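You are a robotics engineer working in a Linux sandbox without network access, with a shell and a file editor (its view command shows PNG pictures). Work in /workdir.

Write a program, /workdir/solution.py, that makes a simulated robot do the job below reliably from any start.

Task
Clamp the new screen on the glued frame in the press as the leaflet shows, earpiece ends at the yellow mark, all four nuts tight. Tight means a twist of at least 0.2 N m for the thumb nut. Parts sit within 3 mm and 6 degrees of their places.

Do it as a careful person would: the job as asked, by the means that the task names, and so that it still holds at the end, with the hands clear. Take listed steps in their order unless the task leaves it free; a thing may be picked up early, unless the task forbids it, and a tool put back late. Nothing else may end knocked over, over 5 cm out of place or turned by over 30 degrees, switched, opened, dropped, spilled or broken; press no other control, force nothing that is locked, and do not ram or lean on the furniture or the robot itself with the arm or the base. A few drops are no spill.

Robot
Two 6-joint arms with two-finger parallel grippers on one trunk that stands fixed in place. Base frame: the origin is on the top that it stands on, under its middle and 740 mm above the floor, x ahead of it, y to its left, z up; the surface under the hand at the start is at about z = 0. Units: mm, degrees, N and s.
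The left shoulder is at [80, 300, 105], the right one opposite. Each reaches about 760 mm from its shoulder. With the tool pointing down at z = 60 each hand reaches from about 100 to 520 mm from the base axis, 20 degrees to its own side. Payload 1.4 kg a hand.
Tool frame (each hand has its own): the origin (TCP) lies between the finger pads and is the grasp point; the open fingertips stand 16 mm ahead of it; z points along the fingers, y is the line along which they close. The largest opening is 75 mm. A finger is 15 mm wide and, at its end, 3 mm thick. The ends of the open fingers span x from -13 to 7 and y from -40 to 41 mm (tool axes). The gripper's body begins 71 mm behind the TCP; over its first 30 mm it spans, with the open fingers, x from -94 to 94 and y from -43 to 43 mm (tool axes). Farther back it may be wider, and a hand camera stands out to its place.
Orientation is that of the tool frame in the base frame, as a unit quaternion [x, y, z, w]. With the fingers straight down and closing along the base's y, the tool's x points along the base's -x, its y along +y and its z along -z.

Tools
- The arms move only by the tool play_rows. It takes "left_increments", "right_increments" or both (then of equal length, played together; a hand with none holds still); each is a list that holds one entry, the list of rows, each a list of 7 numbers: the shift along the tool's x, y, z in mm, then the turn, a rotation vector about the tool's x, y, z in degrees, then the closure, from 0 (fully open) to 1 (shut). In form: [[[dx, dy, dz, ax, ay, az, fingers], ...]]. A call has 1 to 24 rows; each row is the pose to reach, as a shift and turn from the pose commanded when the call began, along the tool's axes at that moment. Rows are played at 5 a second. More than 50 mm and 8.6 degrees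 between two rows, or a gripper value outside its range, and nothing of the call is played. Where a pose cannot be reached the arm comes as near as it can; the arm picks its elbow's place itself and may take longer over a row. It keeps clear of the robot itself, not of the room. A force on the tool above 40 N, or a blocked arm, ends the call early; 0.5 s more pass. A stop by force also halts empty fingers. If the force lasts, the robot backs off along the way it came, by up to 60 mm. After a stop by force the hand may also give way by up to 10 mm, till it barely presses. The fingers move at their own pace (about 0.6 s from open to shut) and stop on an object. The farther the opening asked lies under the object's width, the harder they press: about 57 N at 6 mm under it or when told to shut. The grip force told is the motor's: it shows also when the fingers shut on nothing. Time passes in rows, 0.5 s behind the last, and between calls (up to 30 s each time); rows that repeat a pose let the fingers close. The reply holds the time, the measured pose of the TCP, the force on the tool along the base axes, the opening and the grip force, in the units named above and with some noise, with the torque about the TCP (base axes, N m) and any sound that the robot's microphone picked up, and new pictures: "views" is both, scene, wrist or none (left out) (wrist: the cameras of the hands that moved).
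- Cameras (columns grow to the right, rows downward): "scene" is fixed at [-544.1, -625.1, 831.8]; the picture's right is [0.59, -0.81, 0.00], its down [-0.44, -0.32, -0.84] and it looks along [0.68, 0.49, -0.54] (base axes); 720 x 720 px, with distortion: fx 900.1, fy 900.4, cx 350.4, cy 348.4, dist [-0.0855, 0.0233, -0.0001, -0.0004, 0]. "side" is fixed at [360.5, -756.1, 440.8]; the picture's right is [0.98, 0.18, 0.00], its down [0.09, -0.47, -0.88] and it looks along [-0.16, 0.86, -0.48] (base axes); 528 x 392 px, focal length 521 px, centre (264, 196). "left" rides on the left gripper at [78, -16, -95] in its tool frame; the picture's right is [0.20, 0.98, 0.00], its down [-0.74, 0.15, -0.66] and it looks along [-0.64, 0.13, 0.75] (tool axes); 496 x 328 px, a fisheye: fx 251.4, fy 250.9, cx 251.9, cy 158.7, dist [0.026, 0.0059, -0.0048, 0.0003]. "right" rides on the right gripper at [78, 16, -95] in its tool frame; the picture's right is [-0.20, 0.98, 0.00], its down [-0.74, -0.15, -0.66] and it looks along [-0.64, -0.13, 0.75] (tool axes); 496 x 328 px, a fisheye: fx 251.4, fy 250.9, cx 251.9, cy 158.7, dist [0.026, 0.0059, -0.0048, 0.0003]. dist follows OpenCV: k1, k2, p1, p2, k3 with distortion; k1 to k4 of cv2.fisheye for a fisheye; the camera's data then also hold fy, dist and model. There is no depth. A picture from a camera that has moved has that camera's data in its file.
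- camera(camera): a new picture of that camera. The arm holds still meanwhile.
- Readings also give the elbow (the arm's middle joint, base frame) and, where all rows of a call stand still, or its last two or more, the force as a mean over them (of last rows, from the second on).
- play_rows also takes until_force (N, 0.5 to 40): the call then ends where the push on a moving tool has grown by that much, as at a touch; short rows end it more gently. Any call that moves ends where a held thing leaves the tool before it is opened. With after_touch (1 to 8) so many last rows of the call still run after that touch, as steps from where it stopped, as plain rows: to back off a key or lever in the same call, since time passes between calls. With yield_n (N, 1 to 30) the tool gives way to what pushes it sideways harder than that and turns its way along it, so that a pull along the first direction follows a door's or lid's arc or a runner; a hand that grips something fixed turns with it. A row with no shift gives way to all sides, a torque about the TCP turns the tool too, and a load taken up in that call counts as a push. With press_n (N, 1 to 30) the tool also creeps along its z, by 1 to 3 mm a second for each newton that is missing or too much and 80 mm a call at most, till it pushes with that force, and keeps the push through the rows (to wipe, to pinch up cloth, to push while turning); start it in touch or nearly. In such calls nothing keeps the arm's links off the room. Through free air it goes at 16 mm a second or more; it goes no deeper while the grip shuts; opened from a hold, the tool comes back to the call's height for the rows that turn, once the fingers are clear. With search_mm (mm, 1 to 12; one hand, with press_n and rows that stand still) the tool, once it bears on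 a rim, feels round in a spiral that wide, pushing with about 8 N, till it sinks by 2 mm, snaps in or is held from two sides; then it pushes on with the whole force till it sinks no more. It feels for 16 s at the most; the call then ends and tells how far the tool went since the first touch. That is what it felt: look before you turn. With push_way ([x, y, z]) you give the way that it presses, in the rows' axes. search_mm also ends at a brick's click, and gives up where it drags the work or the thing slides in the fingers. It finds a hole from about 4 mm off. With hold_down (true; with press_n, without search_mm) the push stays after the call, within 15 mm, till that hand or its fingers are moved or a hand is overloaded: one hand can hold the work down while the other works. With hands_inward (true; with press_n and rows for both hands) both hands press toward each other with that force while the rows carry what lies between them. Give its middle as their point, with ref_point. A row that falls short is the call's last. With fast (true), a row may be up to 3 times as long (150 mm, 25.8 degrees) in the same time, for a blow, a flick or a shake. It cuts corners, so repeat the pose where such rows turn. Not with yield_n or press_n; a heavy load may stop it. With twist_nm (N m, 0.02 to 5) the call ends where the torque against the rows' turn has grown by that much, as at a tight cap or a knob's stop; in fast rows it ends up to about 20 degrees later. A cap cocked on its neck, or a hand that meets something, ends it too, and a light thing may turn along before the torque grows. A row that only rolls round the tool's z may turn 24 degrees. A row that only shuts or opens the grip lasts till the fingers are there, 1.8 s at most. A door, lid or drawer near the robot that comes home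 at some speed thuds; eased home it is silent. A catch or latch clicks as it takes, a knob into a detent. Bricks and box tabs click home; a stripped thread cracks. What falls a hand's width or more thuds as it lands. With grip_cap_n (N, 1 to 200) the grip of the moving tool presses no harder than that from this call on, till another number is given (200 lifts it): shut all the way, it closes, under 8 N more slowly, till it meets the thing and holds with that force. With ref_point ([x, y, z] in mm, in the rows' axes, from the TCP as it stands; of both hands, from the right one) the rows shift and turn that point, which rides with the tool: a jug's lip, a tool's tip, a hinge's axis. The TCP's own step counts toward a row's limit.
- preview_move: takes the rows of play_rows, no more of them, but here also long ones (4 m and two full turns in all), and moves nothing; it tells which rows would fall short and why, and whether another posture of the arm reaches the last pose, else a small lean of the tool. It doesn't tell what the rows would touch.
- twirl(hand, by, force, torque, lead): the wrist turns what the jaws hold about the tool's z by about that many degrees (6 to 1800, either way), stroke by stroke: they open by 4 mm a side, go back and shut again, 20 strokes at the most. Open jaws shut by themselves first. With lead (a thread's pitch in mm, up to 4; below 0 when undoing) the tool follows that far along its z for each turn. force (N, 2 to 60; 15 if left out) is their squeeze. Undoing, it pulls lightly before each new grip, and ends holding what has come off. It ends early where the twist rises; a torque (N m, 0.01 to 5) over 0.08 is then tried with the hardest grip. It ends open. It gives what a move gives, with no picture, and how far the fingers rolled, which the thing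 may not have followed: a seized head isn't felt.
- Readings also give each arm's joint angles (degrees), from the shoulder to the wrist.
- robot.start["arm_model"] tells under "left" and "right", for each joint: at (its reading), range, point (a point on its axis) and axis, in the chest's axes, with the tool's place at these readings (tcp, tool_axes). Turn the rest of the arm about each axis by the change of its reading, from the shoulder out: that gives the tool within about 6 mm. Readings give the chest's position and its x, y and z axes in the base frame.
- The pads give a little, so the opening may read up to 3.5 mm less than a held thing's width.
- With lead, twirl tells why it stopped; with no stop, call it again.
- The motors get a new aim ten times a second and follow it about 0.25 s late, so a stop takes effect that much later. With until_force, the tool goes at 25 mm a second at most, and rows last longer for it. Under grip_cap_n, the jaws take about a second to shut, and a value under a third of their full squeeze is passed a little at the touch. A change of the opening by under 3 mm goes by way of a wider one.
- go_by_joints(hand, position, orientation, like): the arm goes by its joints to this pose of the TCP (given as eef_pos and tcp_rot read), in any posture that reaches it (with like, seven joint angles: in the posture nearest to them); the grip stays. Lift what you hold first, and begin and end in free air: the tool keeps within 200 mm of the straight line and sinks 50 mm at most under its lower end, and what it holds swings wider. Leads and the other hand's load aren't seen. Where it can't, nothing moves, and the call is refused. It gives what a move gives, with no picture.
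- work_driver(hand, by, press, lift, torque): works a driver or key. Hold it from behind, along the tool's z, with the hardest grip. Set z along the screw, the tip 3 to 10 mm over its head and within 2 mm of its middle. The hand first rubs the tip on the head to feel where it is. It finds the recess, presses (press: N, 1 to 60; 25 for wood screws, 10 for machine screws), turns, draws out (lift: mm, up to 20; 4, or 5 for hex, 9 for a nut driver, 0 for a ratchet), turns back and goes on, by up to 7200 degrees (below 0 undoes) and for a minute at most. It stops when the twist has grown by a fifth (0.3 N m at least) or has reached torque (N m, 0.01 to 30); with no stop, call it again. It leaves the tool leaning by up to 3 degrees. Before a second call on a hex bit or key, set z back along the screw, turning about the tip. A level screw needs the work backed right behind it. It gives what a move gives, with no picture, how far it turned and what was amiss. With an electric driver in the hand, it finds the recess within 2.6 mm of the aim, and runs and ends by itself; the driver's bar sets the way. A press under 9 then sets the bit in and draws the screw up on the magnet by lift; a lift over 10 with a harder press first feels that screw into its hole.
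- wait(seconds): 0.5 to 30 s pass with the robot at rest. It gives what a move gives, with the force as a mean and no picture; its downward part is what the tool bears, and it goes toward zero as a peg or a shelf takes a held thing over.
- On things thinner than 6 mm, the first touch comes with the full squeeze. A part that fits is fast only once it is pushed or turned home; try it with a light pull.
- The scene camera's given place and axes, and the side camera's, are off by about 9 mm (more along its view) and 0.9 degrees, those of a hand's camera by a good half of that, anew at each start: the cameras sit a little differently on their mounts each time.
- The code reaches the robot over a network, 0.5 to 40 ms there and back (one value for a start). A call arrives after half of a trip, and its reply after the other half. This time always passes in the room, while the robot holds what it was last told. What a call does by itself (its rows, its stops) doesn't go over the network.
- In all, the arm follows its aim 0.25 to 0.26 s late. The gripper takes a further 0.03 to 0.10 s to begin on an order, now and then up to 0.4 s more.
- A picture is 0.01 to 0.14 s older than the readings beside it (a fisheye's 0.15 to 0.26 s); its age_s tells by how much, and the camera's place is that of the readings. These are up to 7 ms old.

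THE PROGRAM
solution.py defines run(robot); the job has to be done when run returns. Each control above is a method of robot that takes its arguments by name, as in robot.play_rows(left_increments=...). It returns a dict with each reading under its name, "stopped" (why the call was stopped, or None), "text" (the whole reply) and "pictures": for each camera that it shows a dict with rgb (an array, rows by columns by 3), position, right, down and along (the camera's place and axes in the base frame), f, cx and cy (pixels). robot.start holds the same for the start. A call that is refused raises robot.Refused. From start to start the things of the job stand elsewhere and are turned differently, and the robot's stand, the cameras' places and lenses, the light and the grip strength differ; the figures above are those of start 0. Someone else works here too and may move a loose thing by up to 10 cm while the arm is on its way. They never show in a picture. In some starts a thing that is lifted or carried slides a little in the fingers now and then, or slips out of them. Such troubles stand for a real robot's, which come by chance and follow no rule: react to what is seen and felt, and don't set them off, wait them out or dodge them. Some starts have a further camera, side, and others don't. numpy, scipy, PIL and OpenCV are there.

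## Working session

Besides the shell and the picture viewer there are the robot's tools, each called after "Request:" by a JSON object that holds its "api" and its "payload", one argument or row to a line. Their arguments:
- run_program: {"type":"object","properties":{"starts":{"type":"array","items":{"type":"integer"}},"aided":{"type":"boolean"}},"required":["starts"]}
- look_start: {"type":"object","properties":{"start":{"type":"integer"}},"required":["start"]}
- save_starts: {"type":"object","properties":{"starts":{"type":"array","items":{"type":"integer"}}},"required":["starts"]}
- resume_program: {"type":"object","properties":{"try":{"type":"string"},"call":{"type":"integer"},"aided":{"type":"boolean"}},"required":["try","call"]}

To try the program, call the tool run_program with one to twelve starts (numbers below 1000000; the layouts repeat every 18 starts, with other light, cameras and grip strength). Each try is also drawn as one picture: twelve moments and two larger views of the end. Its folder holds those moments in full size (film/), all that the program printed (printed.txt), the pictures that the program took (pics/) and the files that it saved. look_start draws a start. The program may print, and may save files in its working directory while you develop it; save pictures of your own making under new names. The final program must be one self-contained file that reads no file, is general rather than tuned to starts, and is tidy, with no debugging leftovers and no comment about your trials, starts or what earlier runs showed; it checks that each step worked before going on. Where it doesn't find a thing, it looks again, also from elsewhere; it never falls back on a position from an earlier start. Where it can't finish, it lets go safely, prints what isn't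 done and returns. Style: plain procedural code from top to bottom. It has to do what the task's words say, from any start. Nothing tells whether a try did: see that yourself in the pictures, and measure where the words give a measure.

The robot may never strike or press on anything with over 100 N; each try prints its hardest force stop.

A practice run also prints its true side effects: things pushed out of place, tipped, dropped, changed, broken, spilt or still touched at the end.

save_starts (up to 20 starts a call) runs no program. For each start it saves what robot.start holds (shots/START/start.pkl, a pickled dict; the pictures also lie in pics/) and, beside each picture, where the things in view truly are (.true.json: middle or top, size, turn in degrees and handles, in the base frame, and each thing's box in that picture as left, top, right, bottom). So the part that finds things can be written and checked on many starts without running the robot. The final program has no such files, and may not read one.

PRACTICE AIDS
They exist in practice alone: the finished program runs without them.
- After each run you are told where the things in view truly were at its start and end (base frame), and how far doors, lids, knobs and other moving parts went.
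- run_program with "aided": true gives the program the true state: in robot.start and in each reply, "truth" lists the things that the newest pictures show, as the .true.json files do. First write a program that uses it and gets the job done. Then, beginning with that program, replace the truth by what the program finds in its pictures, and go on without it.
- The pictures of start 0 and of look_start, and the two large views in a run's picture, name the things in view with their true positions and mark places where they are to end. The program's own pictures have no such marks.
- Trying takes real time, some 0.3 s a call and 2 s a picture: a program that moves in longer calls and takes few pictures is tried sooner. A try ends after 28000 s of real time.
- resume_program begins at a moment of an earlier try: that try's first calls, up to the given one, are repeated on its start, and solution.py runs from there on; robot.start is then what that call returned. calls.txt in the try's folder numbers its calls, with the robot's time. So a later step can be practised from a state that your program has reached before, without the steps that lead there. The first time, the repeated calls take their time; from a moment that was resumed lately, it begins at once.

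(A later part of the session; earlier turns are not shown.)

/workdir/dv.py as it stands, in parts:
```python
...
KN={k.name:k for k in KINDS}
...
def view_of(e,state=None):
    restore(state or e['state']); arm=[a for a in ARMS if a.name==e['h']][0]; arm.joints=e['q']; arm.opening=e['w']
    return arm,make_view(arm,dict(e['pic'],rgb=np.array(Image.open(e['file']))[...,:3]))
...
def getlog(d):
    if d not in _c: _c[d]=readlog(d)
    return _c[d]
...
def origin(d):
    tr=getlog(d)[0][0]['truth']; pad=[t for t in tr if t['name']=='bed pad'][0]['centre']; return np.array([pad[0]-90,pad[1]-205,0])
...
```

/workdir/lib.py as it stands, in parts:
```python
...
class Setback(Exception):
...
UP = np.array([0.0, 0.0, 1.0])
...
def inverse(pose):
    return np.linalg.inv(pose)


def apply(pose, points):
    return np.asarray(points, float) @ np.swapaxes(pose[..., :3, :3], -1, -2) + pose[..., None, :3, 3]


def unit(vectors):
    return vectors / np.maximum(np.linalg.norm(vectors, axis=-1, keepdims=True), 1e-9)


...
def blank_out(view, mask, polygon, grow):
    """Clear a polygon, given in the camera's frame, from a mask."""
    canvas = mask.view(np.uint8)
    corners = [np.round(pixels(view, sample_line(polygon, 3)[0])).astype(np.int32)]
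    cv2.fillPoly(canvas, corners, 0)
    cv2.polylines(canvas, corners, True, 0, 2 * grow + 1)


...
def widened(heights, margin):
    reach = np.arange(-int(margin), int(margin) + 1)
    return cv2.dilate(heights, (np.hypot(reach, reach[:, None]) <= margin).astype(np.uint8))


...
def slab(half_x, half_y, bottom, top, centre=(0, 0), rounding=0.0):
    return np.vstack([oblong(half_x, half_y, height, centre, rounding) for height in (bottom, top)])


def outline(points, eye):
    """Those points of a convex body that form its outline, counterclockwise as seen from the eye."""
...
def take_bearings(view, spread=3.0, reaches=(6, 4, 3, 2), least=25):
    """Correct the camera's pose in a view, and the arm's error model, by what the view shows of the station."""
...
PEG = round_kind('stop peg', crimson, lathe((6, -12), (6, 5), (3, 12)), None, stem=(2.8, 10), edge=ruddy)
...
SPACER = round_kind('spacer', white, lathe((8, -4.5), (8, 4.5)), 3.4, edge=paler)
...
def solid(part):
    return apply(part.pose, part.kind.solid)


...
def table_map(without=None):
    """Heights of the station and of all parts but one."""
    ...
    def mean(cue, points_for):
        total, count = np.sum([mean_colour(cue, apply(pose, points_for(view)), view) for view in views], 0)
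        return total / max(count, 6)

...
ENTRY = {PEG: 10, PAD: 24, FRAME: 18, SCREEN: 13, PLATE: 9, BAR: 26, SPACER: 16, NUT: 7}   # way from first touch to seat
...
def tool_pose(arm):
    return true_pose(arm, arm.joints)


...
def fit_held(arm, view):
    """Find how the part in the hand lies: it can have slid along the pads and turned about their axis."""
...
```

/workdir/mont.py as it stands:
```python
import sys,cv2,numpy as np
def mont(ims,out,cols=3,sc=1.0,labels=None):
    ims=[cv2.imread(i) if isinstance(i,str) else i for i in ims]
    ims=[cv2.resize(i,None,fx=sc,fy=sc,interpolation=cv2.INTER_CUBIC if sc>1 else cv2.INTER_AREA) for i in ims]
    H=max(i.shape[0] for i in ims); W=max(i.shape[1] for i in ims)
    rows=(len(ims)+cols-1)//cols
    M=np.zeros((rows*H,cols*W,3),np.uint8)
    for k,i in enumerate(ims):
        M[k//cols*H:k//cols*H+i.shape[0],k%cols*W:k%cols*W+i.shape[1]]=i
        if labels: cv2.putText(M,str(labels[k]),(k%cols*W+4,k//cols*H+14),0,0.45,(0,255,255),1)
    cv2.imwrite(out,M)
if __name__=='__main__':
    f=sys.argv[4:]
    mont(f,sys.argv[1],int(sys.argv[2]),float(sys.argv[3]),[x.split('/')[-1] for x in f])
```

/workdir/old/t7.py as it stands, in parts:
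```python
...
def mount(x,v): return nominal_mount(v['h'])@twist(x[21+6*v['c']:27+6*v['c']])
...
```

View /workdir/v/a.png

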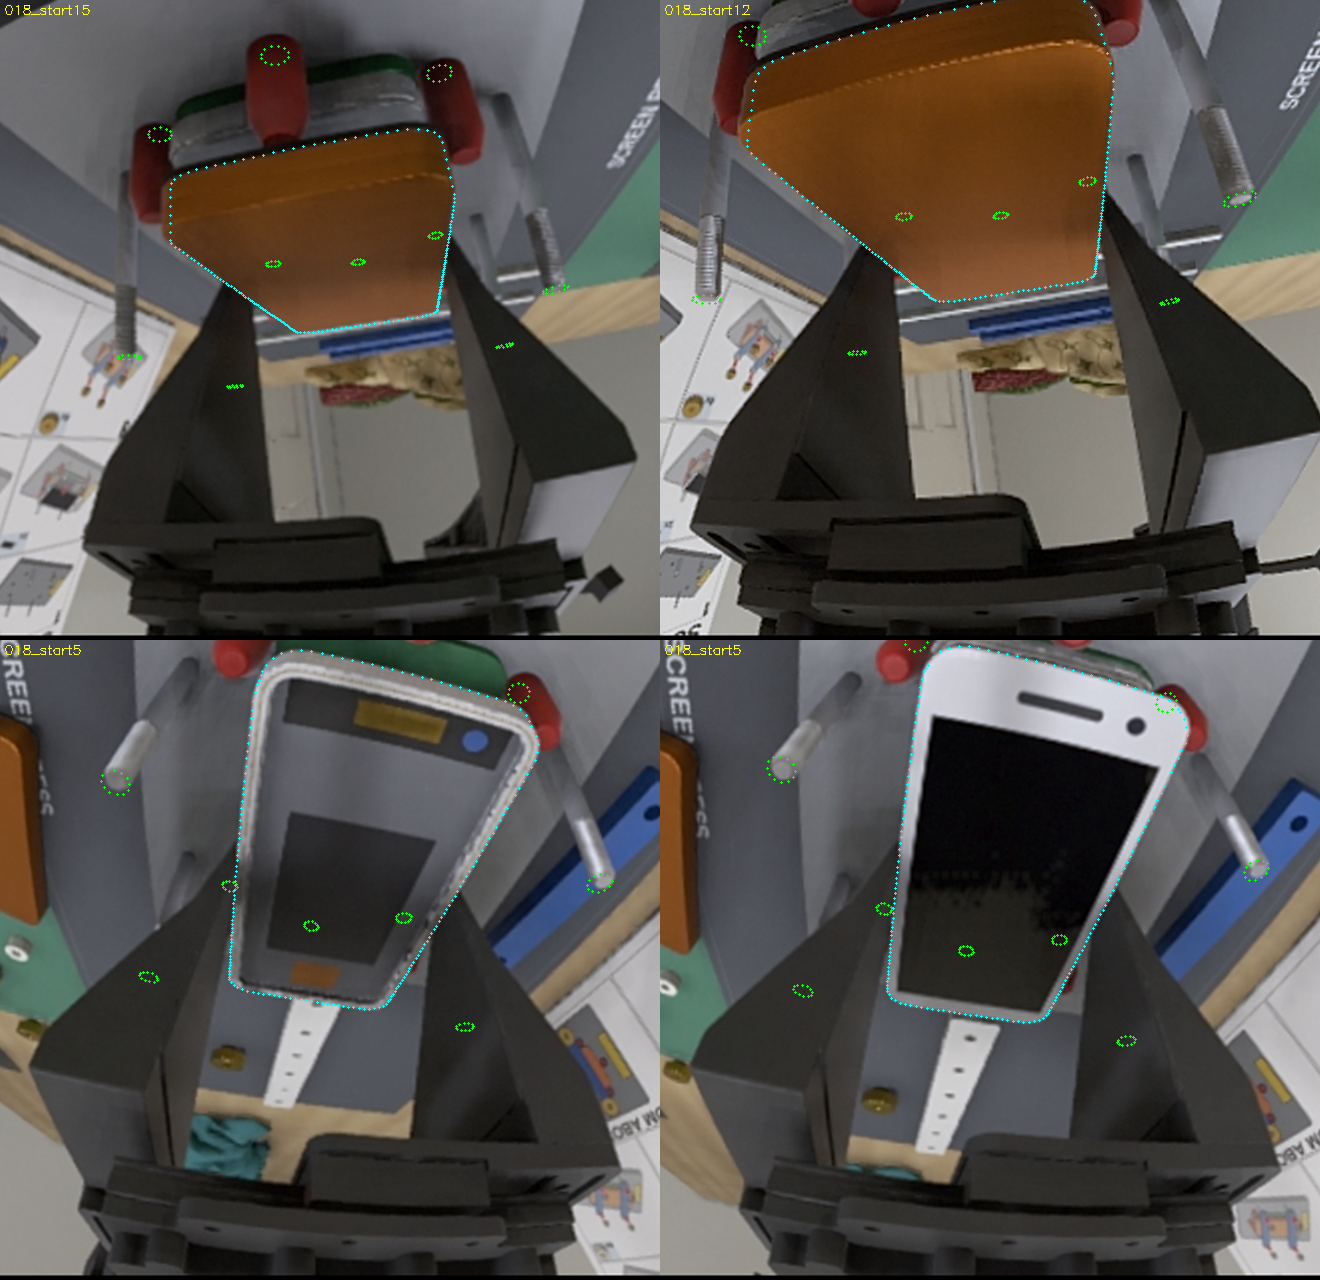

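```bash
cd /workdir && cat > t84.py <<'E'
from dv import *
import copy,collections
for kn in ('pressure plate','bed pad','glued frame','new screen'):
  k=KN[kn]; base=k.body.copy(); R=collections.defaultdict(list)
  for d in [f'018_start{s}' for s in (0,2,3,5,7,9,12,15,17)]:
    L,P=getlog(d); o=origin(d); idx=[n for n,e in enumerate(P) if e['held'] and e['held'][0]==kn]
    e=P[idx[2]]; prior=P[idx[0]]['held'][1]
    for w,l,r in ((58,124,8),(58,124,6.5),(58,124,5),(58,124,9.5),(58.6,124.6,8),(57.4,123.4,8)):
        k.body=slab(w/2,l/2,-k.half,k.half,rounding=r); arm,v=view_of(e); v.heights=None
        got={}
        import lib; lib.note=lambda *a:got.update(a=a)
        fit_held(arm,v); fit_held(arm,v); H=(tool_pose(arm)@arm.held.pose)[:3,3]
        c=min([np.array(t['centre'])-o for t in e['truth'] if kn.split()[-1] in t['name']],key=lambda c:np.linalg.norm(c-H))
        R[w,l,r].append([got['a'][3],(c-H)[1]*np.sign(tool_pose(arm)[1,0]),(c-H)[2]])
  k.body=base
  print(kn)
  for key,v in R.items(): print('  ',key,np.mean(v,0),np.std(v,0)[1:])
E
OMP_NUM_THREADS=1 timeout 550 python3 t84.py
```

```text
pressure plate
   (58, 124, 8) [ 0.77  1.37 -0.13] [1.03 0.22]
   (58, 124, 6.5) [ 0.78  1.5  -0.01] [1.   0.26]
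   (58, 124, 5) [0.77 1.62 0.06] [1.14 0.26]
   (58, 124, 9.5) [ 0.74  1.38 -0.16] [1.06 0.21]
   (58.6, 124.6, 8) [0.78 1.89 0.28] [1.19 0.25]
   (57.4, 123.4, 8) [ 0.76  0.76 -0.55] [0.98 0.23]
bed pad
   (58, 124, 8) [ 0.89 -0.47 -0.47] [0.49 0.21]
   (58, 124, 6.5) [ 0.84 -0.08 -0.02] [0.51 0.25]
   (58, 124, 5) [ 0.79 -0.2  -0.15] [0.5  0.23]
   (58, 124, 9.5) [ 0.82 -0.54 -0.59] [0.49 0.18]
   (58.6, 124.6, 8) [0.89 0.17 0.15] [0.5  0.22]
   (57.4, 123.4, 8) [ 0.87 -1.09 -1.06] [0.5 0.2]
glued frame
   (58, 124, 8) [ 0.67 -0.41 -1.32] [0.84 0.43]
   (58, 124, 6.5) [ 0.6  -0.16 -1.01] [0.8  0.33]
   (58, 124, 5) [ 0.58 -0.27 -1.15] [0.89 0.41]
   (58, 124, 9.5) [ 0.59 -0.56 -1.57] [0.9  0.47]
   (58.6, 124.6, 8) [ 0.68  0.2  -0.68] [0.86 0.41]
   (57.4, 123.4, 8) [ 0.64 -1.04 -1.97] [0.82 0.43]
new screen
   (58, 124, 8) [ 0.76  0.27 -0.75] [0.49 0.38]
   (58, 124, 6.5) [ 0.76  0.4  -0.53] [0.48 0.35]
   (58, 124, 5) [ 0.72  0.52 -0.37] [0.47 0.36]
   (58, 124, 9.5) [ 0.71  0.25 -0.83] [0.47 0.36]
   (58.6, 124.6, 8) [ 0.77  0.78 -0.11] [0.48 0.36]
   (57.4, 123.4, 8) [ 0.75 -0.26 -1.41] [0.51 0.41]
```

```bash
cd /workdir && cat > t85.py <<'E'
from dv import *
import sys,collections
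R=collections.defaultdict(list)
for d in [f'018_start{s}' for s in (0,2,3,4,5,7,9,10,12,14,15,17)]:
    L,P=getlog(d); o=origin(d); prev=None
    for n,e in enumerate(P[:-1]):
        if not e['held']: prev=None; continue
        k=KN[e['held'][0]]
        if k not in (PEG,SPACER): continue
        pl=L[e['i']-1]; H=pl['T']@e['held'][1]; dz=H[2,3]-k.goals[0][2,3]
        if np.abs(H[:2,3]).max()<80 and dz<ENTRY[k]+15 and prev!=k:
            prev=k; arm,v=view_of(e); import lib; lib.note=lambda *a:0
            v.heights=widened(table_map(),1.5); fit_held(arm,v); blank_out(v, v.free, outline(apply(inverse(arm.mount), solid(arm.held)), np.zeros(3)), 4); take_bearings(v)
            T=tool_pose(arm); H=T@arm.held.pose; c=H[:3,3]-(5*H[:3,2] if k is PEG else 0)
            tr=[np.array(t['centre'])-o for t in pl['truth'] if k.name.split()[-1] in t['name']]
            if not tr: continue
            er=min(tr,key=lambda t:np.linalg.norm(t-c))-c
            if np.linalg.norm(er)>8: continue
            y=unit(T[:3,1]*[1,1,0]); x=np.cross(UP,y); x*=np.sign(x@(T@arm.mount@[0,0,-1,0])[:3])
            tilt=np.degrees(np.arctan2(-T[:3,2]@x,-T[2,2]))
            R[k.name].append([tilt,er@x,er@y*arm.side,er[2]])
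for k,v in R.items():
    v=np.array(v); print(k)
    for lo,hi in ((-60,-5),(-5,4),(4,11),(11,24),(24,38),(38,90)):
        s=v[(v[:,0]>lo)&(v[:,0]<=hi)]
        if len(s): print('  ',lo,hi,len(s),s.mean(0),s.std(0)[1:], s[:,1].round(1) if len(s)<9 else '')
E
OMP_NUM_THREADS=1 timeout 550 python3 t85.py
```

```text
stop peg
   -60 -5 4 [-29.29   0.4   -0.27   1.13] [0.31 0.37 1.15] [0.  0.9 0.3 0.4]
   -5 4 8 [ 0.25  0.83 -0.22  0.74] [0.33 0.2  0.57] [1.1 0.9 1.2 0.5 0.3 0.5 1.3 0.8]
   4 11 27 [6.81 0.83 0.02 0.22] [0.55 0.29 0.62] 
   11 24 19 [17.48  0.92 -0.13  0.23] [0.4  0.4  0.41] 
   24 38 7 [29.59  1.11 -0.18  0.01] [0.88 0.17 0.35] [1.4 2.8 0.6 0.8 0.  0.3 1.7]
   38 90 3 [43.41  0.98 -0.12 -0.1 ] [0.5  0.33 0.06] [1.  0.4 1.6]
spacer
   -60 -5 3 [-27.59  -0.15   0.37   0.19] [0.12 0.35 0.56] [-0.3 -0.  -0.1]
   -5 4 2 [-0.21  0.04  0.23  0.03] [0.15 0.28 0.48] [ 0.2 -0.1]
   4 11 9 [ 6.48  0.48 -0.01  0.55] [0.62 0.29 0.39] 
   11 24 9 [17.54  0.93  0.19  0.39] [0.6  0.17 0.74] 
   24 38 8 [31.87  0.15  0.08 -0.1 ] [1.18 0.78 0.89] [-2.4  0.3  1.5  1.6  0.6 -0.4 -0.3  0.3]
   38 90 6 [43.94  2.36  0.49  0.51] [2.8  0.91 1.03] [ 6.4  0.5  1.1  0.7  6.1 -0.6]
```

```bash
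cd /workdir && wc -l src/* && cat src/e_planning.py
```

```text
  179 src/a_geometry.py
  389 src/b_vision.py
   99 src/c_motion.py
  290 src/d_parts.py
  244 src/e_planning.py
  344 src/f_handling.py
  111 src/g_nuts.py
  128 src/h_job.py
   16 src/y_debug.py
   18 src/z_main.py
 1818 total


# ---------------------------------------------------------------- room for the gripper

# A finger at depths along the tool's z: its back edge (x) and its thickness. Its front face is at x = 5.5.
FINGER_DEPTH = np.array([-62, -51, -47, -38, -21, -12, 0, 16.0])
FINGER_BACK = np.array([-98, -98, -80, -60, -40, -31, -20, -6.0])
FINGER_THICKNESS = np.array([26, 24.5, 22, 18, 11, 7.7, 5.7, 3.0])
MARGINS = (1.5, 4, 8)
HOVER = 45.0


def gripper_points(opening, arm):
    """Points on the gripper, its camera and its wrist, in tool axes."""
    points = []
    for depth in (16, 12, 7, 1, -5, -12, -19, -26, -33, -40, -46, -51, -62):
        back, thick = np.interp(depth, FINGER_DEPTH, FINGER_BACK), np.interp(depth, FINGER_DEPTH, FINGER_THICKNESS)
        for x in np.linspace(back, 5.5, int((5.5 - back) / 7) + 2):
            across = np.linspace(0, thick, int(thick / 7) + 2) if x in (back, 5.5) else (0, thick)
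            points += [(x, side * (opening / 2 + y), depth) for y in across for side in (-1, 1)]
    points += [(x, y, z) for x in np.linspace(-98, 5, 9) for y in np.linspace(-56, 56, 9) for z in (-64, -100)]
    camera = apply(arm.mount, np.stack(np.meshgrid(*[[-13, 0, 13]] * 3), -1).reshape(-1, 3))
    stalk = np.linspace(arm.mount[:3, 3] + [0, 0, 2], [-15, 0, -108], 12)
    wrist = np.vstack([ring(radius, depth, (-44, 0), 12) for radius, depth in ((35, -125), (60, -150), (70, -200))])
    return np.vstack([points, camera, stalk, wrist])


def foot_of(arm):
    return twist(arm.error[10:16]) @ arm.base @ shift(60, 300 * arm.side, 0)


def obstacle_maps(without=None):
    """Heights of all that stands in the way but one part, widened by each of the margins."""
    heights = table_map(without)
    for rise in range(0, 320, 8):
        edge = apply(TABLE.leaflet, [[-4, -212, rise], [-4, 212, rise]])
        raise_map(heights, np.vstack([edge, edge + [150, 0, 0]]), edge[0, 2] + 7)
    for arm in ARMS:
        raise_map(heights, apply(foot_of(arm), ring(32, 140)))
        raise_map(heights, apply(foot_of(arm), ring(62, 400, (-105, -300 * arm.side))))
    return [widened(heights, margin) for margin in MARGINS]


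def crowding(poses, points, maps):
    """0 where the points have room all round, more where they have less, infinite where they would touch."""
    placed = apply(poses, points)
    remoteness = ramp(np.linalg.norm(points - [0, 0, 10], axis=1), 15, 90)
    cost = np.zeros(len(poses))
    for heights, margin, price in zip(maps, MARGINS, (np.inf, 2.0, 0.7)):
        cost[np.any(placed[..., 2] < height_at(heights, placed) + 2 * margin * remoteness, axis=1)] += price
    return cost


def elbow_room(arm, joints, opening):
    """How much nearer the robot would let a gripper come to the arms' feet, the upper arms and the camera pole."""
    balls = np.array([[x, side * (opening / 2 + y), z, radius] for x, y, z, radius in ((-6, -3, -9, 46), (-12, 1, -62, 58)) for side in (-1, 1)]
                     + [[81, -19 * arm.side, -117, 44], [-59, 0, -74, 76], [-44, 0, -225, 60]])
    placed = apply(forward(arm, joints), balls[:, :3])
    gaps = [np.linalg.norm(np.maximum(np.abs(placed - [60, y, 0]) - [13, 84, 46], 0), axis=2) for y in (-300, 300)]
    shoulder = shift(60, 300 * arm.side, 0) @ turn('z', joints[:, 0]) @ shift(20, 0, 105) @ turn('y', joints[:, 1])
    for rod, length, radius in ((shoulder, UPPER_ARM, 20), (shift(74, -314 * arm.side, 105), UPPER_ARM, 20),
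                                (shift(31, 0, 0) @ turn('y', -0.46), 450, 12)):
        local = apply(inverse(rod), placed)
        gaps.append(np.linalg.norm(local - np.clip(local[..., 2:], 0, length) * UP, axis=2) - radius)
    return (np.min(gaps, 0) - balls[:, 3]).min(1)


def pose_costs(arm, poses, opening, maps, rise):
    """How awkward it is for an arm to come straight down by rise to each of these poses; infinite where it cannot."""
    joints, above, points = joints_for(arm, poses), joints_for(arm, shift(rise * UP) @ poses), gripper_points(opening, arm)
    room = np.minimum(joint_room(joints), joint_room(above) + 1)
    elbow = np.minimum(elbow_room(arm, joints, opening), elbow_room(arm, above, opening))
    cost = np.where((room > 1.5) & (elbow > -8), 4 * ramp(-room, -10, -1) ** 2, np.inf)
    cost += np.interp(elbow, (-8, 0, 6, 16), (20, 8, 2.5, 0))
    cost += ramp(np.linalg.norm(poses[:, :2, 3] - foot_of(arm)[:2, 3], axis=1), 350, 650) * 1.5
    for pose, price in arm.shunned:
        cost += price * np.exp(-(((poses - pose) / [0.3, 0.3, 0.3, 30]) ** 2).sum((1, 2)))
    usable = np.isfinite(cost)
    cost[usable] += crowding(poses[usable], points, maps)
    usable = np.isfinite(cost)
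    sight = apply(poses[usable], np.linspace([[8, y, 8] for y in (-6, 0, 6)], [arm.mount[:3, 3]] * 3, 35).reshape(-1, 3))
    cost[usable] += 1.5 * np.any(sight[..., 2] < height_at(maps[0], sight), 1)
    return cost


# ---------------------------------------------------------------- choosing a grasp

FINGER_FACE = np.array([(x, 0, z) for z in np.arange(16, -12, -1.0)
                        for x in np.arange(5.5, np.interp(z, FINGER_DEPTH, FINGER_BACK), -1.0)])
TILTS = (-34, -27, -20, -10, 0, 7, 14, 21, 28, 35, 40, 44, 48, 51)
TIP_HEIGHT = {PEG: 4.0, PAD: 1.0, FRAME: 0.5, SCREEN: -1.0, NUT: -1.0}   # of the fingertips over a part's underside, if not 2 mm
ENTRY = {PEG: 10, PAD: 24, FRAME: 18, SCREEN: 13, PLATE: 9, BAR: 26, SPACER: 16, NUT: 7}   # way from first touch to seat
HELD_BIAS = shift(0.8, 0, 0)   # a held part lies that much nearer to the camera than its outline suggests


def pinch(yaw, tilt, half, tip):
    """Tool pose, from a body's middle, with the fingertips at a height over its underside and the pads centred on it."""
    face = apply(pointing(yaw, tilt), FINGER_FACE)
    lowest = face[:, 2].min()
    middle = face[face[:, 2] < lowest + min(2 * half - tip, 12)].mean(0)
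    return shift(-middle[0], -middle[1], tip - half - lowest) @ pointing(yaw, tilt)


def turns_of(kind):
    """The turns about its z that leave a part looking the same."""
    return turn('z', np.radians(np.arange(0, 360, 10 if kind.round else 180 if kind.symmetric else 360)))


def upright(kind, pose):
    """The same pose, described with the part's z up where its two faces are alike."""
    return pose @ turn('y', np.pi) if pose[2, 2] < 0 and kind in (SPACER, BAR) else pose


def grasps(part):
    """Ways to take a part, as (its possible poses, the tool's pose in the part's frame, a price, whether it is square).

    A grasp that is not square to the part is only good for bringing it to a spare place.
    """
    kind, pose, ways = part.kind, upright(part.kind, part.pose), []
    if pose[2, 2] > 0.5:
        poses = pose @ turns_of(kind)
        offsets = (0,) if kind.round else (0, -8, 8, -16, 16, -24, 24) if kind is BAR else (0, -7, 7, -14, 14)
        rolls = (0,) if kind.round or pose[2, 2] > 0.998 else (0, -5, 5, -10, 10)
        for yaw, tilt, lift in product((0,) if kind.round else (90,) if kind.symmetric else (90, -90), TILTS, (0, 1.5, 3.5)):
            tip = TIP_HEIGHT.get(kind, 2.0) + lift
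            grasp = pinch(yaw, tilt, kind.half, tip)
            ways += [(poses, turn('y', np.radians(roll)) @ shift(0, offset, 0) @ grasp,
                      ((tilt - 8) / 25) ** 2 + (offset / 18) ** 2 + 0.7 * lift + abs(roll) / 5, roll == 0)
                     for offset, roll in product(offsets, rolls)
                     if tip + kind.width / 2 * np.radians(abs(roll)) < 2 * kind.half - 2.5]
        return ways
    # A round part on its side: the fingers close across it and lean along its axis.
    heading = np.degrees(np.arctan2(pose[1, 2], pose[0, 2]))
    level = shift(pose[:3, 3]) @ turn('z', np.radians(heading)) @ turn('y', np.arccos(pose[2, 2]))
    holds = [(0, 0), (0, 4.5)] if kind is PEG else [(0, 0), (np.pi, 0)]   # which face is its top, and how near to that it is held
    for (face, up), yaw, tilt, skew in product(holds, (0, 180), TILTS, (0, -18, 18, -36, 36)):
        lying = level @ turn('y', face) @ turn('z', np.radians(yaw))
        tool = shift(pose[:3, 3] + up * pose[:3, 2]) @ pinch(heading + yaw + skew, tilt, kind.width / 2, 1.5)
        ways.append((lying[None], inverse(lying) @ tool, 1 + abs(skew) / 9 + up / 10, skew == 0))
    return ways


def squared(kind, pose):
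    """How a part that lay at this pose in the tool's frame lies once the jaws have lined it up."""
    across = pose[:3, :3].T @ [0, 1, 0]
    aim = unit(across * ([1, 1, 0] if kind.round else [1, 0, 0]))
    lined_up = pose @ twist([0, 0, 0, *np.cross(aim, across)])
    return shift(0, -lined_up[1, 3], 0) @ lined_up


def seat_costs(arm, kind, seats, grasp, maps):
    return pose_costs(arm, shift(1.5 * UP) @ seats @ grasp, kind.width + 7, maps, ENTRY[kind] + 16)


def best_seat(arm, kind, grasp, maps):
    """The cheapest place in the press for a part in this grasp, as (cost, goal, the part's pose there)."""
    goals = free_goals(kind)
    seats = np.array(goals)[:, None] @ turns_of(kind)
    costs = seat_costs(arm, kind, seats.reshape(-1, 4, 4), grasp, maps).reshape(len(goals), -1)
    if kind is NUT:   # it has to be turned clockwise from there
        costs = costs + sum(0.2 * np.isinf(np.roll(costs, steps, 1)) for steps in range(1, 16))
    best = np.unravel_index(np.argmin(costs), costs.shape)
    return costs[best], goals[best[0]], seats[best]


def open_width(kind):
    return min(75.0, kind.width + 20)


def cheapest(plans):
    return min((plan for plan in plans if plan and np.isfinite(plan.cost)), key=lambda plan: plan.cost, default=None)


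def plan_pick(part, arms, maps, onward, direct):
    """The cheapest way to take a part, or None; onward(arm, grasp) is the cost of bringing it where it is to go."""
    ways, plans, best = [way for way in grasps(part) if way[3] or not direct], [], None
    tools = np.vstack([poses @ grasp for poses, grasp, _, _ in ways])
    for arm in arms:
        detours = np.minimum(np.abs(joints_for(arm, shift(HOVER * UP) @ tools) - arm.joints).max(1), 0.4)
        costs = (pose_costs(arm, tools, open_width(part.kind), maps, 20) + 2 * detours).reshape(len(ways), -1)
        plans += [Record(arm=arm, part=part, pose=poses[np.argmin(cost)], grasp=grasp, direct=direct, cost=price + 0.7 * cost.min())
                  for (poses, grasp, price, _), cost in zip(ways, costs) if np.isfinite(cost.min())]
    for plan in sorted(plans, key=lambda plan: plan.cost):
        if best and plan.cost >= best.cost:
            break
        plan.cost += onward(plan.arm, inverse(squared(part.kind, inverse(plan.grasp))))
        best = cheapest([best, plan])
    return best


def plan_direct(part, arms, maps):
    return plan_pick(part, arms, maps, lambda arm, grasp: best_seat(arm, part.kind, grasp, maps)[0], True)


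def spare_places(kind, maps):
    """Poses in which a part would lie with room around it, each with the cost of taking it on to the press."""
    grid = np.stack(np.meshgrid(np.arange(-240, 121, 10), np.arange(-330, 331, 10)), -1).reshape(-1, 2)
    clearance = sum(cv2.distanceTransform((maps[0] == level).astype(np.uint8), cv2.DIST_L2, 5) for level in (0, MAT_TOP))
    attitudes = [turn('z', heading) for heading in np.radians([0] if kind.round else [0, 45, 90, 135])]
    if kind is PEG:
        attitudes += [turn('z', heading) @ turn('y', np.pi / 2) for heading in np.radians([135, 180, 225])]
    places = []
    for attitude in attitudes:
        spine = apply(attitude, np.outer(np.linspace(-0.5, 0.5, 12), [0, kind.length - kind.width, 0]))[:, :2]
        room = height_at(clearance, grid[:, None] + spine).min(1) - kind.width / 2
        merit = np.where(room > 16, np.minimum(room, 45) - 0.1 * np.linalg.norm(grid - [-120, 0], axis=1), -np.inf)
        for _ in range(8 if len(attitudes) == 1 else 4):
            if np.isfinite(merit.max()):
                spot = grid[np.argmax(merit)]
                merit[np.linalg.norm(grid - spot, axis=1) < 80] = -np.inf
                pose = shift(*spot, height_at(maps[0], spot) - apply(attitude, kind.solid)[:, 2].min()) @ attitude
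                onward = plan_direct(Record(kind=kind, pose=pose), ARMS, maps)
                places += [(pose, onward.cost)] if onward else []
    return places


def best_rest(arm, kind, grasp, maps, places):
    """The cheapest spare place for a part in this grasp, as (cost, the part's pose there).

    A spacer or nut may be let go leaning, since it then drops onto its foot.
    """
    poses, prices = [], []
    for lean in (0, -15, 15, -30, 30, -42, 42) if kind is SPACER else (0, -10, 10) if kind is NUT else (0,):
        leaning = twist([0, 0, 0, *np.radians(lean) * grasp[:3, 1]])
        leaning = shift(0, 0, -apply(leaning, kind.solid)[:, 2].min() - kind.foot) @ leaning
        for pose, onward in places:
            poses += list(pose @ (turns_of(kind) if kind.round else turn('z', np.array([0, np.pi]))) @ leaning)
            prices += [onward + abs(lean) / 15] * (len(poses) - len(prices))
    if not poses:
        return np.inf, None
    cost = prices + 0.7 * pose_costs(arm, np.array(poses) @ grasp, kind.width + 12, maps, 20)
    return cost.min(), poses[np.argmin(cost)]


def plan_move(part, arms):
    """Take a part straight to the press or, where that is awkward, first to a spare place. None if neither can be done."""
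    maps = obstacle_maps(part)
    direct = plan_direct(part, arms, maps)
    worth = 10 if part.kind is PEG else 4   # a peg that is set down may topple or roll
    if direct and direct.cost < worth + 3.5:
        return direct
    places = spare_places(part.kind, maps)
    relay = plan_pick(part, arms, maps, lambda arm, grasp: worth + best_rest(arm, part.kind, grasp, maps, places)[0], False)
    return cheapest([direct, relay])
```

```bash
cd /workdir && cat src/f_handling.py
```

```text
# ---------------------------------------------------------------- getting about

PARKED = (45, 0, 95, 80, 0, 0)
# A dying wiggle works each joint to the middle of its friction.
WIGGLE = np.outer([1.6, -1.4, 1.2, -1, 0.8, -0.6, 0.3, 0], [1, 1, -1, 1, 1, 1] * FRICTION_LAG)


def closure_for(width):
    return float(np.clip(1 - width / 75, 0, 1))


def tool_pose(arm):
    return true_pose(arm, arm.joints)


def raised(arm, joints, rise):
    """A posture with the tool that much higher, leaning or moved outward where the arm cannot keep it as it is."""
    pose = shift(rise * UP) @ true_pose(arm, joints)
    outward = unit((pose[:3, 3] - foot_of(arm)[:3, 3]) * [1, 1, 0])
    leans, shifts = (a.ravel() for a in np.meshgrid(np.radians(np.arange(40)), np.linspace(0, min(max(rise - 20, 0), 40), 5)))
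    options = joints_for(arm, shift(np.outer(shifts, outward)) @ pose
                         @ twist(np.outer(leans, [0, 0, 0, *pose[:3, :3].T @ np.cross(outward, UP)])))
    merit = np.minimum(joint_room(options), 2) - 8 * leans + (rise > 20) * 0.1 * np.minimum(elbow_room(arm, options, arm.opening), 10) - 0.02 * shifts
    return np.clip(options[np.argmax(merit)], JOINT_LOW + 0.02, JOINT_HIGH - 0.02)


def travel(robot, arm, target, closure=None, onward=()):
    """Go to a posture by the lowest way that is clear of everything.

    Gives False, without moving, where the robot finds that the arm cannot get there and through the onward postures.
    """
    heights = widened(obstacle_maps()[-1], 12)
    points = gripper_points(arm.opening, arm)
    if arm.held:
        points = np.vstack([points, solid(arm.held)])
    ways = []
    for tucked, rise in product((False, True), (0, 25, 50, 80, 120)):
        ends = [raised(arm, joints, rise) for joints in (arm.command, target)]
        middle = [np.array([end[0], -0.1, 1.6, 1.35, end[4], end[5]]) for end in ends] if tucked else []
        stations = [ends[0], *middle, ends[1]]
        path = np.vstack([between(arm, start, end, 20) for start, end in zip(stations, stations[1:])])
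        placed = apply(true_pose(arm, path), points)
        gap = (placed[..., 2] - height_at(heights, placed)).min()
        ways.append((max(0, 18 - gap) + 0.01 * rise + 2 * tucked, path, (stations if rise else middle) + [target]))
    ways.sort(key=lambda way: way[0])
    for cost, path, stations in ways:
        if cost < ways[0][0] + 8 and within_reach(robot, arm, np.vstack([path[::len(path) // 17 + 1], target, *onward])):
            note('  travel', arm.name, cost, len(stations))  #D
            glide(robot, arm, *stations, stride=35.0, closure=closure)
            return True
    return False


def park(robot, arms):
    for arm in arms:
        parked = mirrored(arm, PARKED)
        if np.abs(arm.command - parked).max() > 0.01 and not travel(robot, arm, parked):
            restart_rows(robot, arm, raised(arm, arm.joints, 100))
            restart_rows(robot, arm, parked)


def way_down(arm, joints):
    """The postures that an arm goes through as it settles from above."""
    return np.vstack([raised(arm, joints, 20), joints + arm.droop + WIGGLE[:2]])


def hover(robot, arm, pose, closure=None):
    """Bring the hand over a pose, with the other one out of the way. False where it could not go down to the pose."""
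    park(robot, [other for other in ARMS if other is not arm])
    joints = joints_for(arm, pose)
    arrived = travel(robot, arm, raised(arm, joints, HOVER), closure, way_down(arm, joints))
    if not arrived:
        shun(arm, pose, 12)
    return arrived


def line_to(arm, pose, stride):
    """Commands that take the tool straight to a pose, and how far they must run ahead for the joints' friction."""
    start = tool_pose(arm)
    step = step_between(start, pose)
    count = int(max(np.linalg.norm(step[:3]) / stride, np.linalg.norm(step[3:]) / 0.08)) + 1
    line = joints_for(arm, start @ twist(np.outer(np.arange(1, count + 1) / count, step)))
    if joint_room(line[-1]) < -1.5 or line[-1, 2] < FOREARM_BEND + 0.05:
        raise Setback(f'the {arm.name} arm does not reach there')
    return line + arm.droop, np.clip(line[-1] - arm.joints, -FRICTION_LAG, FRICTION_LAG)


def slide(robot, arm, pose, stride=15.0):
    """Move straight to a pose and wiggle there; gives what is left of the way, along the axes of the press."""
    line, lead = line_to(arm, pose, stride)
    play(robot, arm, np.vstack([line[:-1] + lead, line[-1] + WIGGLE]))
    return pose[:3, 3] - tool_pose(arm)[:3, 3]


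def settle(robot, arm, pose, within):
    """Come to rest at a pose in free air, and learn how far the joints droop there."""
    for _ in range(3):
        miss = slide(robot, arm, pose)
        if np.linalg.norm(miss) > 9:
            shun(arm, pose, 2)
            raise Setback(f'something is in the way of the {arm.name} hand')
        arm.droop = np.clip(arm.droop + 0.4 * np.clip(joints_for(arm, pose) - arm.joints, -FRICTION_LAG, FRICTION_LAG), -0.02, 0.02)
        note('  settle', miss, np.degrees(arm.droop))  #D
        if np.linalg.norm(miss) < within:
            break


def withdraw(robot, arm, rise=HOVER):
    line = np.array([raised(arm, arm.joints, height) for height in np.linspace(0, rise, int(rise / 10) + 2)[1:]])
    play(robot, arm, line + arm.droop + np.clip(line[-1] - arm.joints, -FRICTION_LAG, FRICTION_LAG))


def set_jaws(robot, arm, width):
    play(robot, arm, [arm.command] * 3, closure_for(width))


def grips(arm, kind):
    return arm.closure == 1 and abs(arm.opening + 1 - kind.width) < 3


# ---------------------------------------------------------------- close looks

def observe(robot, arm, of=None):
    """Look, and correct by it the arm's bearings and the pose of what the hand holds. of: a part to be fitted next."""
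    if arm.held and not grips(arm, arm.held.kind):
        raise Setback(f'the {arm.held.kind.name} has slipped from the fingers')
    view = look(robot, arm)
    view.heights = widened(table_map(), 1.5)
    if arm.held:
        fit_held(arm, view)
        blank_out(view, view.free, outline(apply(inverse(arm.mount), solid(arm.held)), np.zeros(3)), 4)
    take_bearings(view)
    note('  bearings', view.fit.matched, view.fit.sighted, arm.missed[:3], np.degrees(arm.missed[3:]))  #D
    view.heights = widened(table_map(of), 1.5) if of else view.heights
    return view


def behind_fingers(points, eye, opening):
    """Which of these points, in tool axes, a finger hides from the eye."""
    x, y, z = np.moveaxis(points[:, None] + unit(eye - points)[:, None] * np.arange(2, 70, 1.5)[:, None], -1, 0)
    inside = (z < 17) & (x < 6.5) & (x > np.interp(z, FINGER_DEPTH, FINGER_BACK) - 1)
    across = np.abs(y) - opening / 2
    return np.any(inside & (across > -0.3) & (across < np.interp(z, FINGER_DEPTH, FINGER_THICKNESS) + 1), 1)


def fit_held(arm, view):
    """Find how the part in the hand lies: it can have slid along the pads and turned about their axis."""
    part, pads = arm.held, shift(-2, 0, 10)
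    seat = inverse(pads) @ squared(part.kind, part.pose)

    def edges(view, transform):
        return [(apply(seat, points), directions @ seat[:3, :3].T, cue,
                 clear & ~behind_fingers(apply(arm.mount @ transform @ seat, points), arm.mount[:3, 3], arm.opening))
                for points, directions, cue, clear in part_edges(part.kind, view, transform @ seat)]

    def fitted(guess, spread, reaches):
        return fit_pose(guess, spread, [view], lambda view, poses: inverse(arm.mount) @ poses, edges, reaches, whole=True)

    fit = fitted(pads, [1, 0.25, 0.7, 0.005, 0.012, 0.005], (5, 3, 2, 2))
    slips = [(0, 0, 0), (0, 4, 0), (0, 0, 0.2), (0, 0, -0.2), (4, 0, 0), (-4, 0, 0)] + [(11, 0, 0), (-11, 0, 0)] * (not part.kind.round)
    slid = max((fitted(pads @ twist([x, 0, z, 0, angle, 0]), [3, 0.25, 3, 0.005, 0.12, 0.005], (10, 6, 4, 3, 2))
                for x, z, angle in slips), key=lambda fit: fit.score)
    note('  held', fit.matched, fit.sighted, fit.score, step_between(pads, fit.pose) * [1, 1, 1, 57, 57, 57], 'slid', slid.score, step_between(pads, slid.pose) * [1, 1, 1, 57, 57, 57], 'SLID' * int(slid.score > max(fit.score + 0.15, 0.55) and slid.matched > 20))  #D
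    if slid.score > max(fit.score + 0.15, 0.55) and slid.matched > 20:
        fit = slid
    if fit.share > 0.45:
        part.pose = fit.pose @ seat


def refit(robot, arm, part, views):
    """Add a look at a loose part to the views that there are of it, and correct its pose."""
    views.append(observe(robot, arm, part))
    fit = best_fit(part.kind, part.pose[:3, 3], heading_of(part.pose), views, floor_map(), (14, 9, 6, 4, 3, 2))
    note('  close fit', fit and (fit.pose[:3, 3] - part.pose[:3, 3]), fit and (round(fit.score, 2), round(fit.colour, 2), round(fit.pose[2, 2], 2)))  #D
    if not fit or fit.score < 0.4 or fit.colour < 0.35:
        TABLE.mistaken.append(part)
        raise Setback(f'the {part.kind.name} is not where it was')
    part.pose = fit.pose


def inspect(robot, part):
    """Take a close look at a part for which there seems to be no grasp."""
    maps = obstacle_maps()
    poses = shift(part.pose[:3, 3] + 30 * UP) @ np.array([pointing(*way) for way in product(range(0, 360, 20), (0, 20, 40))])
    costs = np.array([pose_costs(arm, poses, 75, maps, HOVER) for arm in ARMS])
    side, way = np.unravel_index(np.argmin(costs), costs.shape)
    if np.isfinite(costs.min()) and hover(robot, ARMS[side], poses[way], 0):
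        refit(robot, ARMS[side], part, [])


# ---------------------------------------------------------------- taking and setting down

def take(robot, plan):
    """Look at a part from close by, plan anew by that look, grasp it and lift it. Gives the plan followed, or None."""
    arm, part, kind, views = plan.arm, plan.part, plan.part.kind, []
    while not views or np.abs(raised(arm, joints_for(arm, plan.pose @ plan.grasp), HOVER) - arm.joints).max() > 0.25:
        if len(views) > 3 or not hover(robot, arm, plan.pose @ plan.grasp, closure_for(open_width(kind))):
            return None
        refit(robot, arm, part, views)
        allowance, plan = plan.cost + 3, plan_move(part, [arm])
        if not plan or plan.cost > allowance:
            return None
    tool = plan.pose @ plan.grasp
    if not within_reach(robot, arm, way_down(arm, joints_for(arm, tool))):
        return shun(arm, tool, 12)
    slide(robot, arm, shift(20 * UP) @ tool)
    settle(robot, arm, tool, 1.3)
    before = inverse(tool_pose(arm)) @ plan.pose
    set_jaws(robot, arm, 0)
    note('  grip', arm.opening, arm.force, 'tilt', np.degrees(np.arccos(-tool[2, 2])), plan.direct, plan.cost)  #D
    if not grips(arm, kind):
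        set_jaws(robot, arm, open_width(kind))
        shun(arm, tool, 1)
        raise Setback(f'the fingers missed the {kind.name}')
    TABLE.loose.remove(part)
    arm.held = Record(kind=kind, pose=squared(kind, before), origin=plan.pose)
    withdraw(robot, arm)
    observe(robot, arm)
    return plan


def held_pose(arm):
    return tool_pose(arm) @ arm.held.pose


def holding_at(arm, pose, height):
    """The tool's pose that puts the held part so high over a pose."""
    return shift(np.multiply.outer(height, UP)) @ pose @ inverse(HELD_BIAS @ arm.held.pose)


def let_go(robot, arm, gap):
    """Take the load off the part, open the fingers and draw them up."""
    play(robot, arm, [arm.joints + arm.droop])
    set_jaws(robot, arm, arm.held.kind.width + gap)
    arm.held = None
    withdraw(robot, arm)


def set_down(robot, arm):
    """Put the held part on a spare place or, for want of one, back where it was."""
    kind, maps = arm.held.kind, obstacle_maps()
    places = spare_places(kind, maps)
    for _ in range(4):
        cost, pose = best_rest(arm, kind, inverse(arm.held.pose), maps, places)
        pose = pose if np.isfinite(cost) else arm.held.origin
        note('  set down', cost, pose[:3, 3], pose[2, 2])  #D
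        if hover(robot, arm, holding_at(arm, pose, 0)):
            break
    else:
        raise Setback(f'there is no place to set the {kind.name} down')
    observe(robot, arm)
    settle(robot, arm, holding_at(arm, pose, 6), 1.2)
    slide(robot, arm, holding_at(arm, pose, -1.5), 2.0)
    let_go(robot, arm, 12)
    TABLE.loose.append(Record(kind=kind, pose=pose))
    refit(robot, arm, TABLE.loose[-1], [])


# ---------------------------------------------------------------- putting a part in the press

def poke(robot, arm, seat, aim, height):
    """Lift the held part a little and bring it down again, with the joints' friction taken up beforehand.

    It is aimed at a point of that height, counted from the seat, and 6 mm beyond. Gives where it came to rest.
    """
    line = joints_for(arm, holding_at(arm, shift(*aim, height) @ seat, np.array([7, 3, 1.5, 0, -2, -4, -6])))
    lead = FRICTION_LAG * np.sign(line[-1] - line[0])
    rows = [raised(arm, arm.joints, 4) - lead, line[0] - 2 * lead, line[0] - lead, line + lead]
    play(robot, arm, np.vstack(rows) + arm.droop)
    return (tool_pose(arm) @ HELD_BIAS @ arm.held.pose)[:3, 3] - seat[:3, 3]


def push_home(robot, arm, seat):
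    """Push a part that has entered down to its seat. False where it stays well above it."""
    for depth in (2.5, 8):
        slide(robot, arm, holding_at(arm, seat, -depth), 4.0)
        height = held_pose(arm)[2, 3] - seat[2, 3]
        note('  pushed', height, arm.force)  #D
        if height < 1.8:
            break
    return height < (8 if arm.held.kind in (SPACER, BAR) else 3.5)   # these drop the rest of the way by themselves


def insert(robot, arm, seat, finish):
    """Feel for the hole or stud with short pokes, each where it most likely is after the misses so far.

    finish(robot, arm, seat) takes a part on from where it has entered, and tells whether that went well.
    """
    kind, entry = arm.held.kind, ENTRY[arm.held.kind]
    spots = np.stack(np.meshgrid(*[np.arange(-5, 5.1, 0.2)] * 2, indexing='ij'), -1)
    chance = 1 / (1 + (spots ** 2).sum(2) / 3) ** 3
    drift, catch = np.zeros(2), 0.7 if kind is PEG else 1.3
    for attempt in range(20):
        aim = spots[np.unravel_index(np.argmax(cv2.GaussianBlur(chance, (0, 0), 3)), chance.shape)]
        if attempt % 5 == 0:
            slide(robot, arm, holding_at(arm, seat, entry + 9))
            observe(robot, arm)
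            drift += 0.8 * np.clip(aim - poke(robot, arm, seat, aim + drift, entry + 9)[:2], -3, 3)   # a rehearsal in the air
        landing = poke(robot, arm, seat, aim + drift, entry) - entry * UP
        note('  poke', aim, landing, drift, arm.force)  #D
        if landing[2] > -2.1:
            drift += 0.6 * np.clip(aim - landing[:2], -2, 2)
        elif finish(robot, arm, shift(*landing[:2], 0) @ seat):
            return True
        else:
            slide(robot, arm, holding_at(arm, shift(*landing[:2], 0) @ seat, entry + 5), 5.0)
        chance *= 1 - 0.85 * np.exp(-(np.linalg.norm(spots - landing[:2], axis=2) / catch) ** 3)
    withdraw(robot, arm)
    return False


def sits_at(kind, goal, views):
    """Whether the views show a part of this kind at a place in the press."""
    expected = shift(0, 0, 3 * (kind is NUT)) @ goal   # a nut is at first only just on its thread
    fit = fit_part(kind, expected, [2, 2, 1.2, 0.03, 0.03, 0.03], views, (8, 6, 4, 3, 2))
    miss = step_between(expected, fit.pose)
    note('  sits', fit.pose[:3, 3] - goal[:3, 3], np.degrees(miss[3:]), fit.score, fit.sighted, fit.colour)  #D
    shows = fit.score > 0.4 and fit.colour > 0.35 or kind.round and fit.score > 0.8
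    return shows and np.abs(miss[:3]).max() < 3.2 and np.abs(miss[3:]).max() < 0.1


def place(robot, arm):
    """Put the held part in the press, trying other places and postures where one fails."""
    kind = arm.held.kind
    for _ in range(4):
        cost, goal, seat = best_seat(arm, kind, inverse(arm.held.pose), obstacle_maps())
        note('  goal', goal[:3, 3], cost)  #D
        if cost > 16:
            break
        if not hover(robot, arm, holding_at(arm, seat, 0)):
            continue
        observe(robot, arm)
        if seat_costs(arm, kind, seat[None], inverse(arm.held.pose), obstacle_maps())[0] > cost + 8:
            continue
        if insert(robot, arm, seat, thread_on if kind is NUT else push_home):
            part = Record(kind=kind, pose=goal, turns=arm.held.turns if kind is NUT else 0)
            let_go(robot, arm, 7)
            if not sits_at(kind, goal, [observe(robot, arm)]):
                raise Setback(f'the {kind.name} does not sit in its place')
            return TABLE.placed.append(part)
        shun(arm, holding_at(arm, seat, 0), 6)
    set_down(robot, arm)
```

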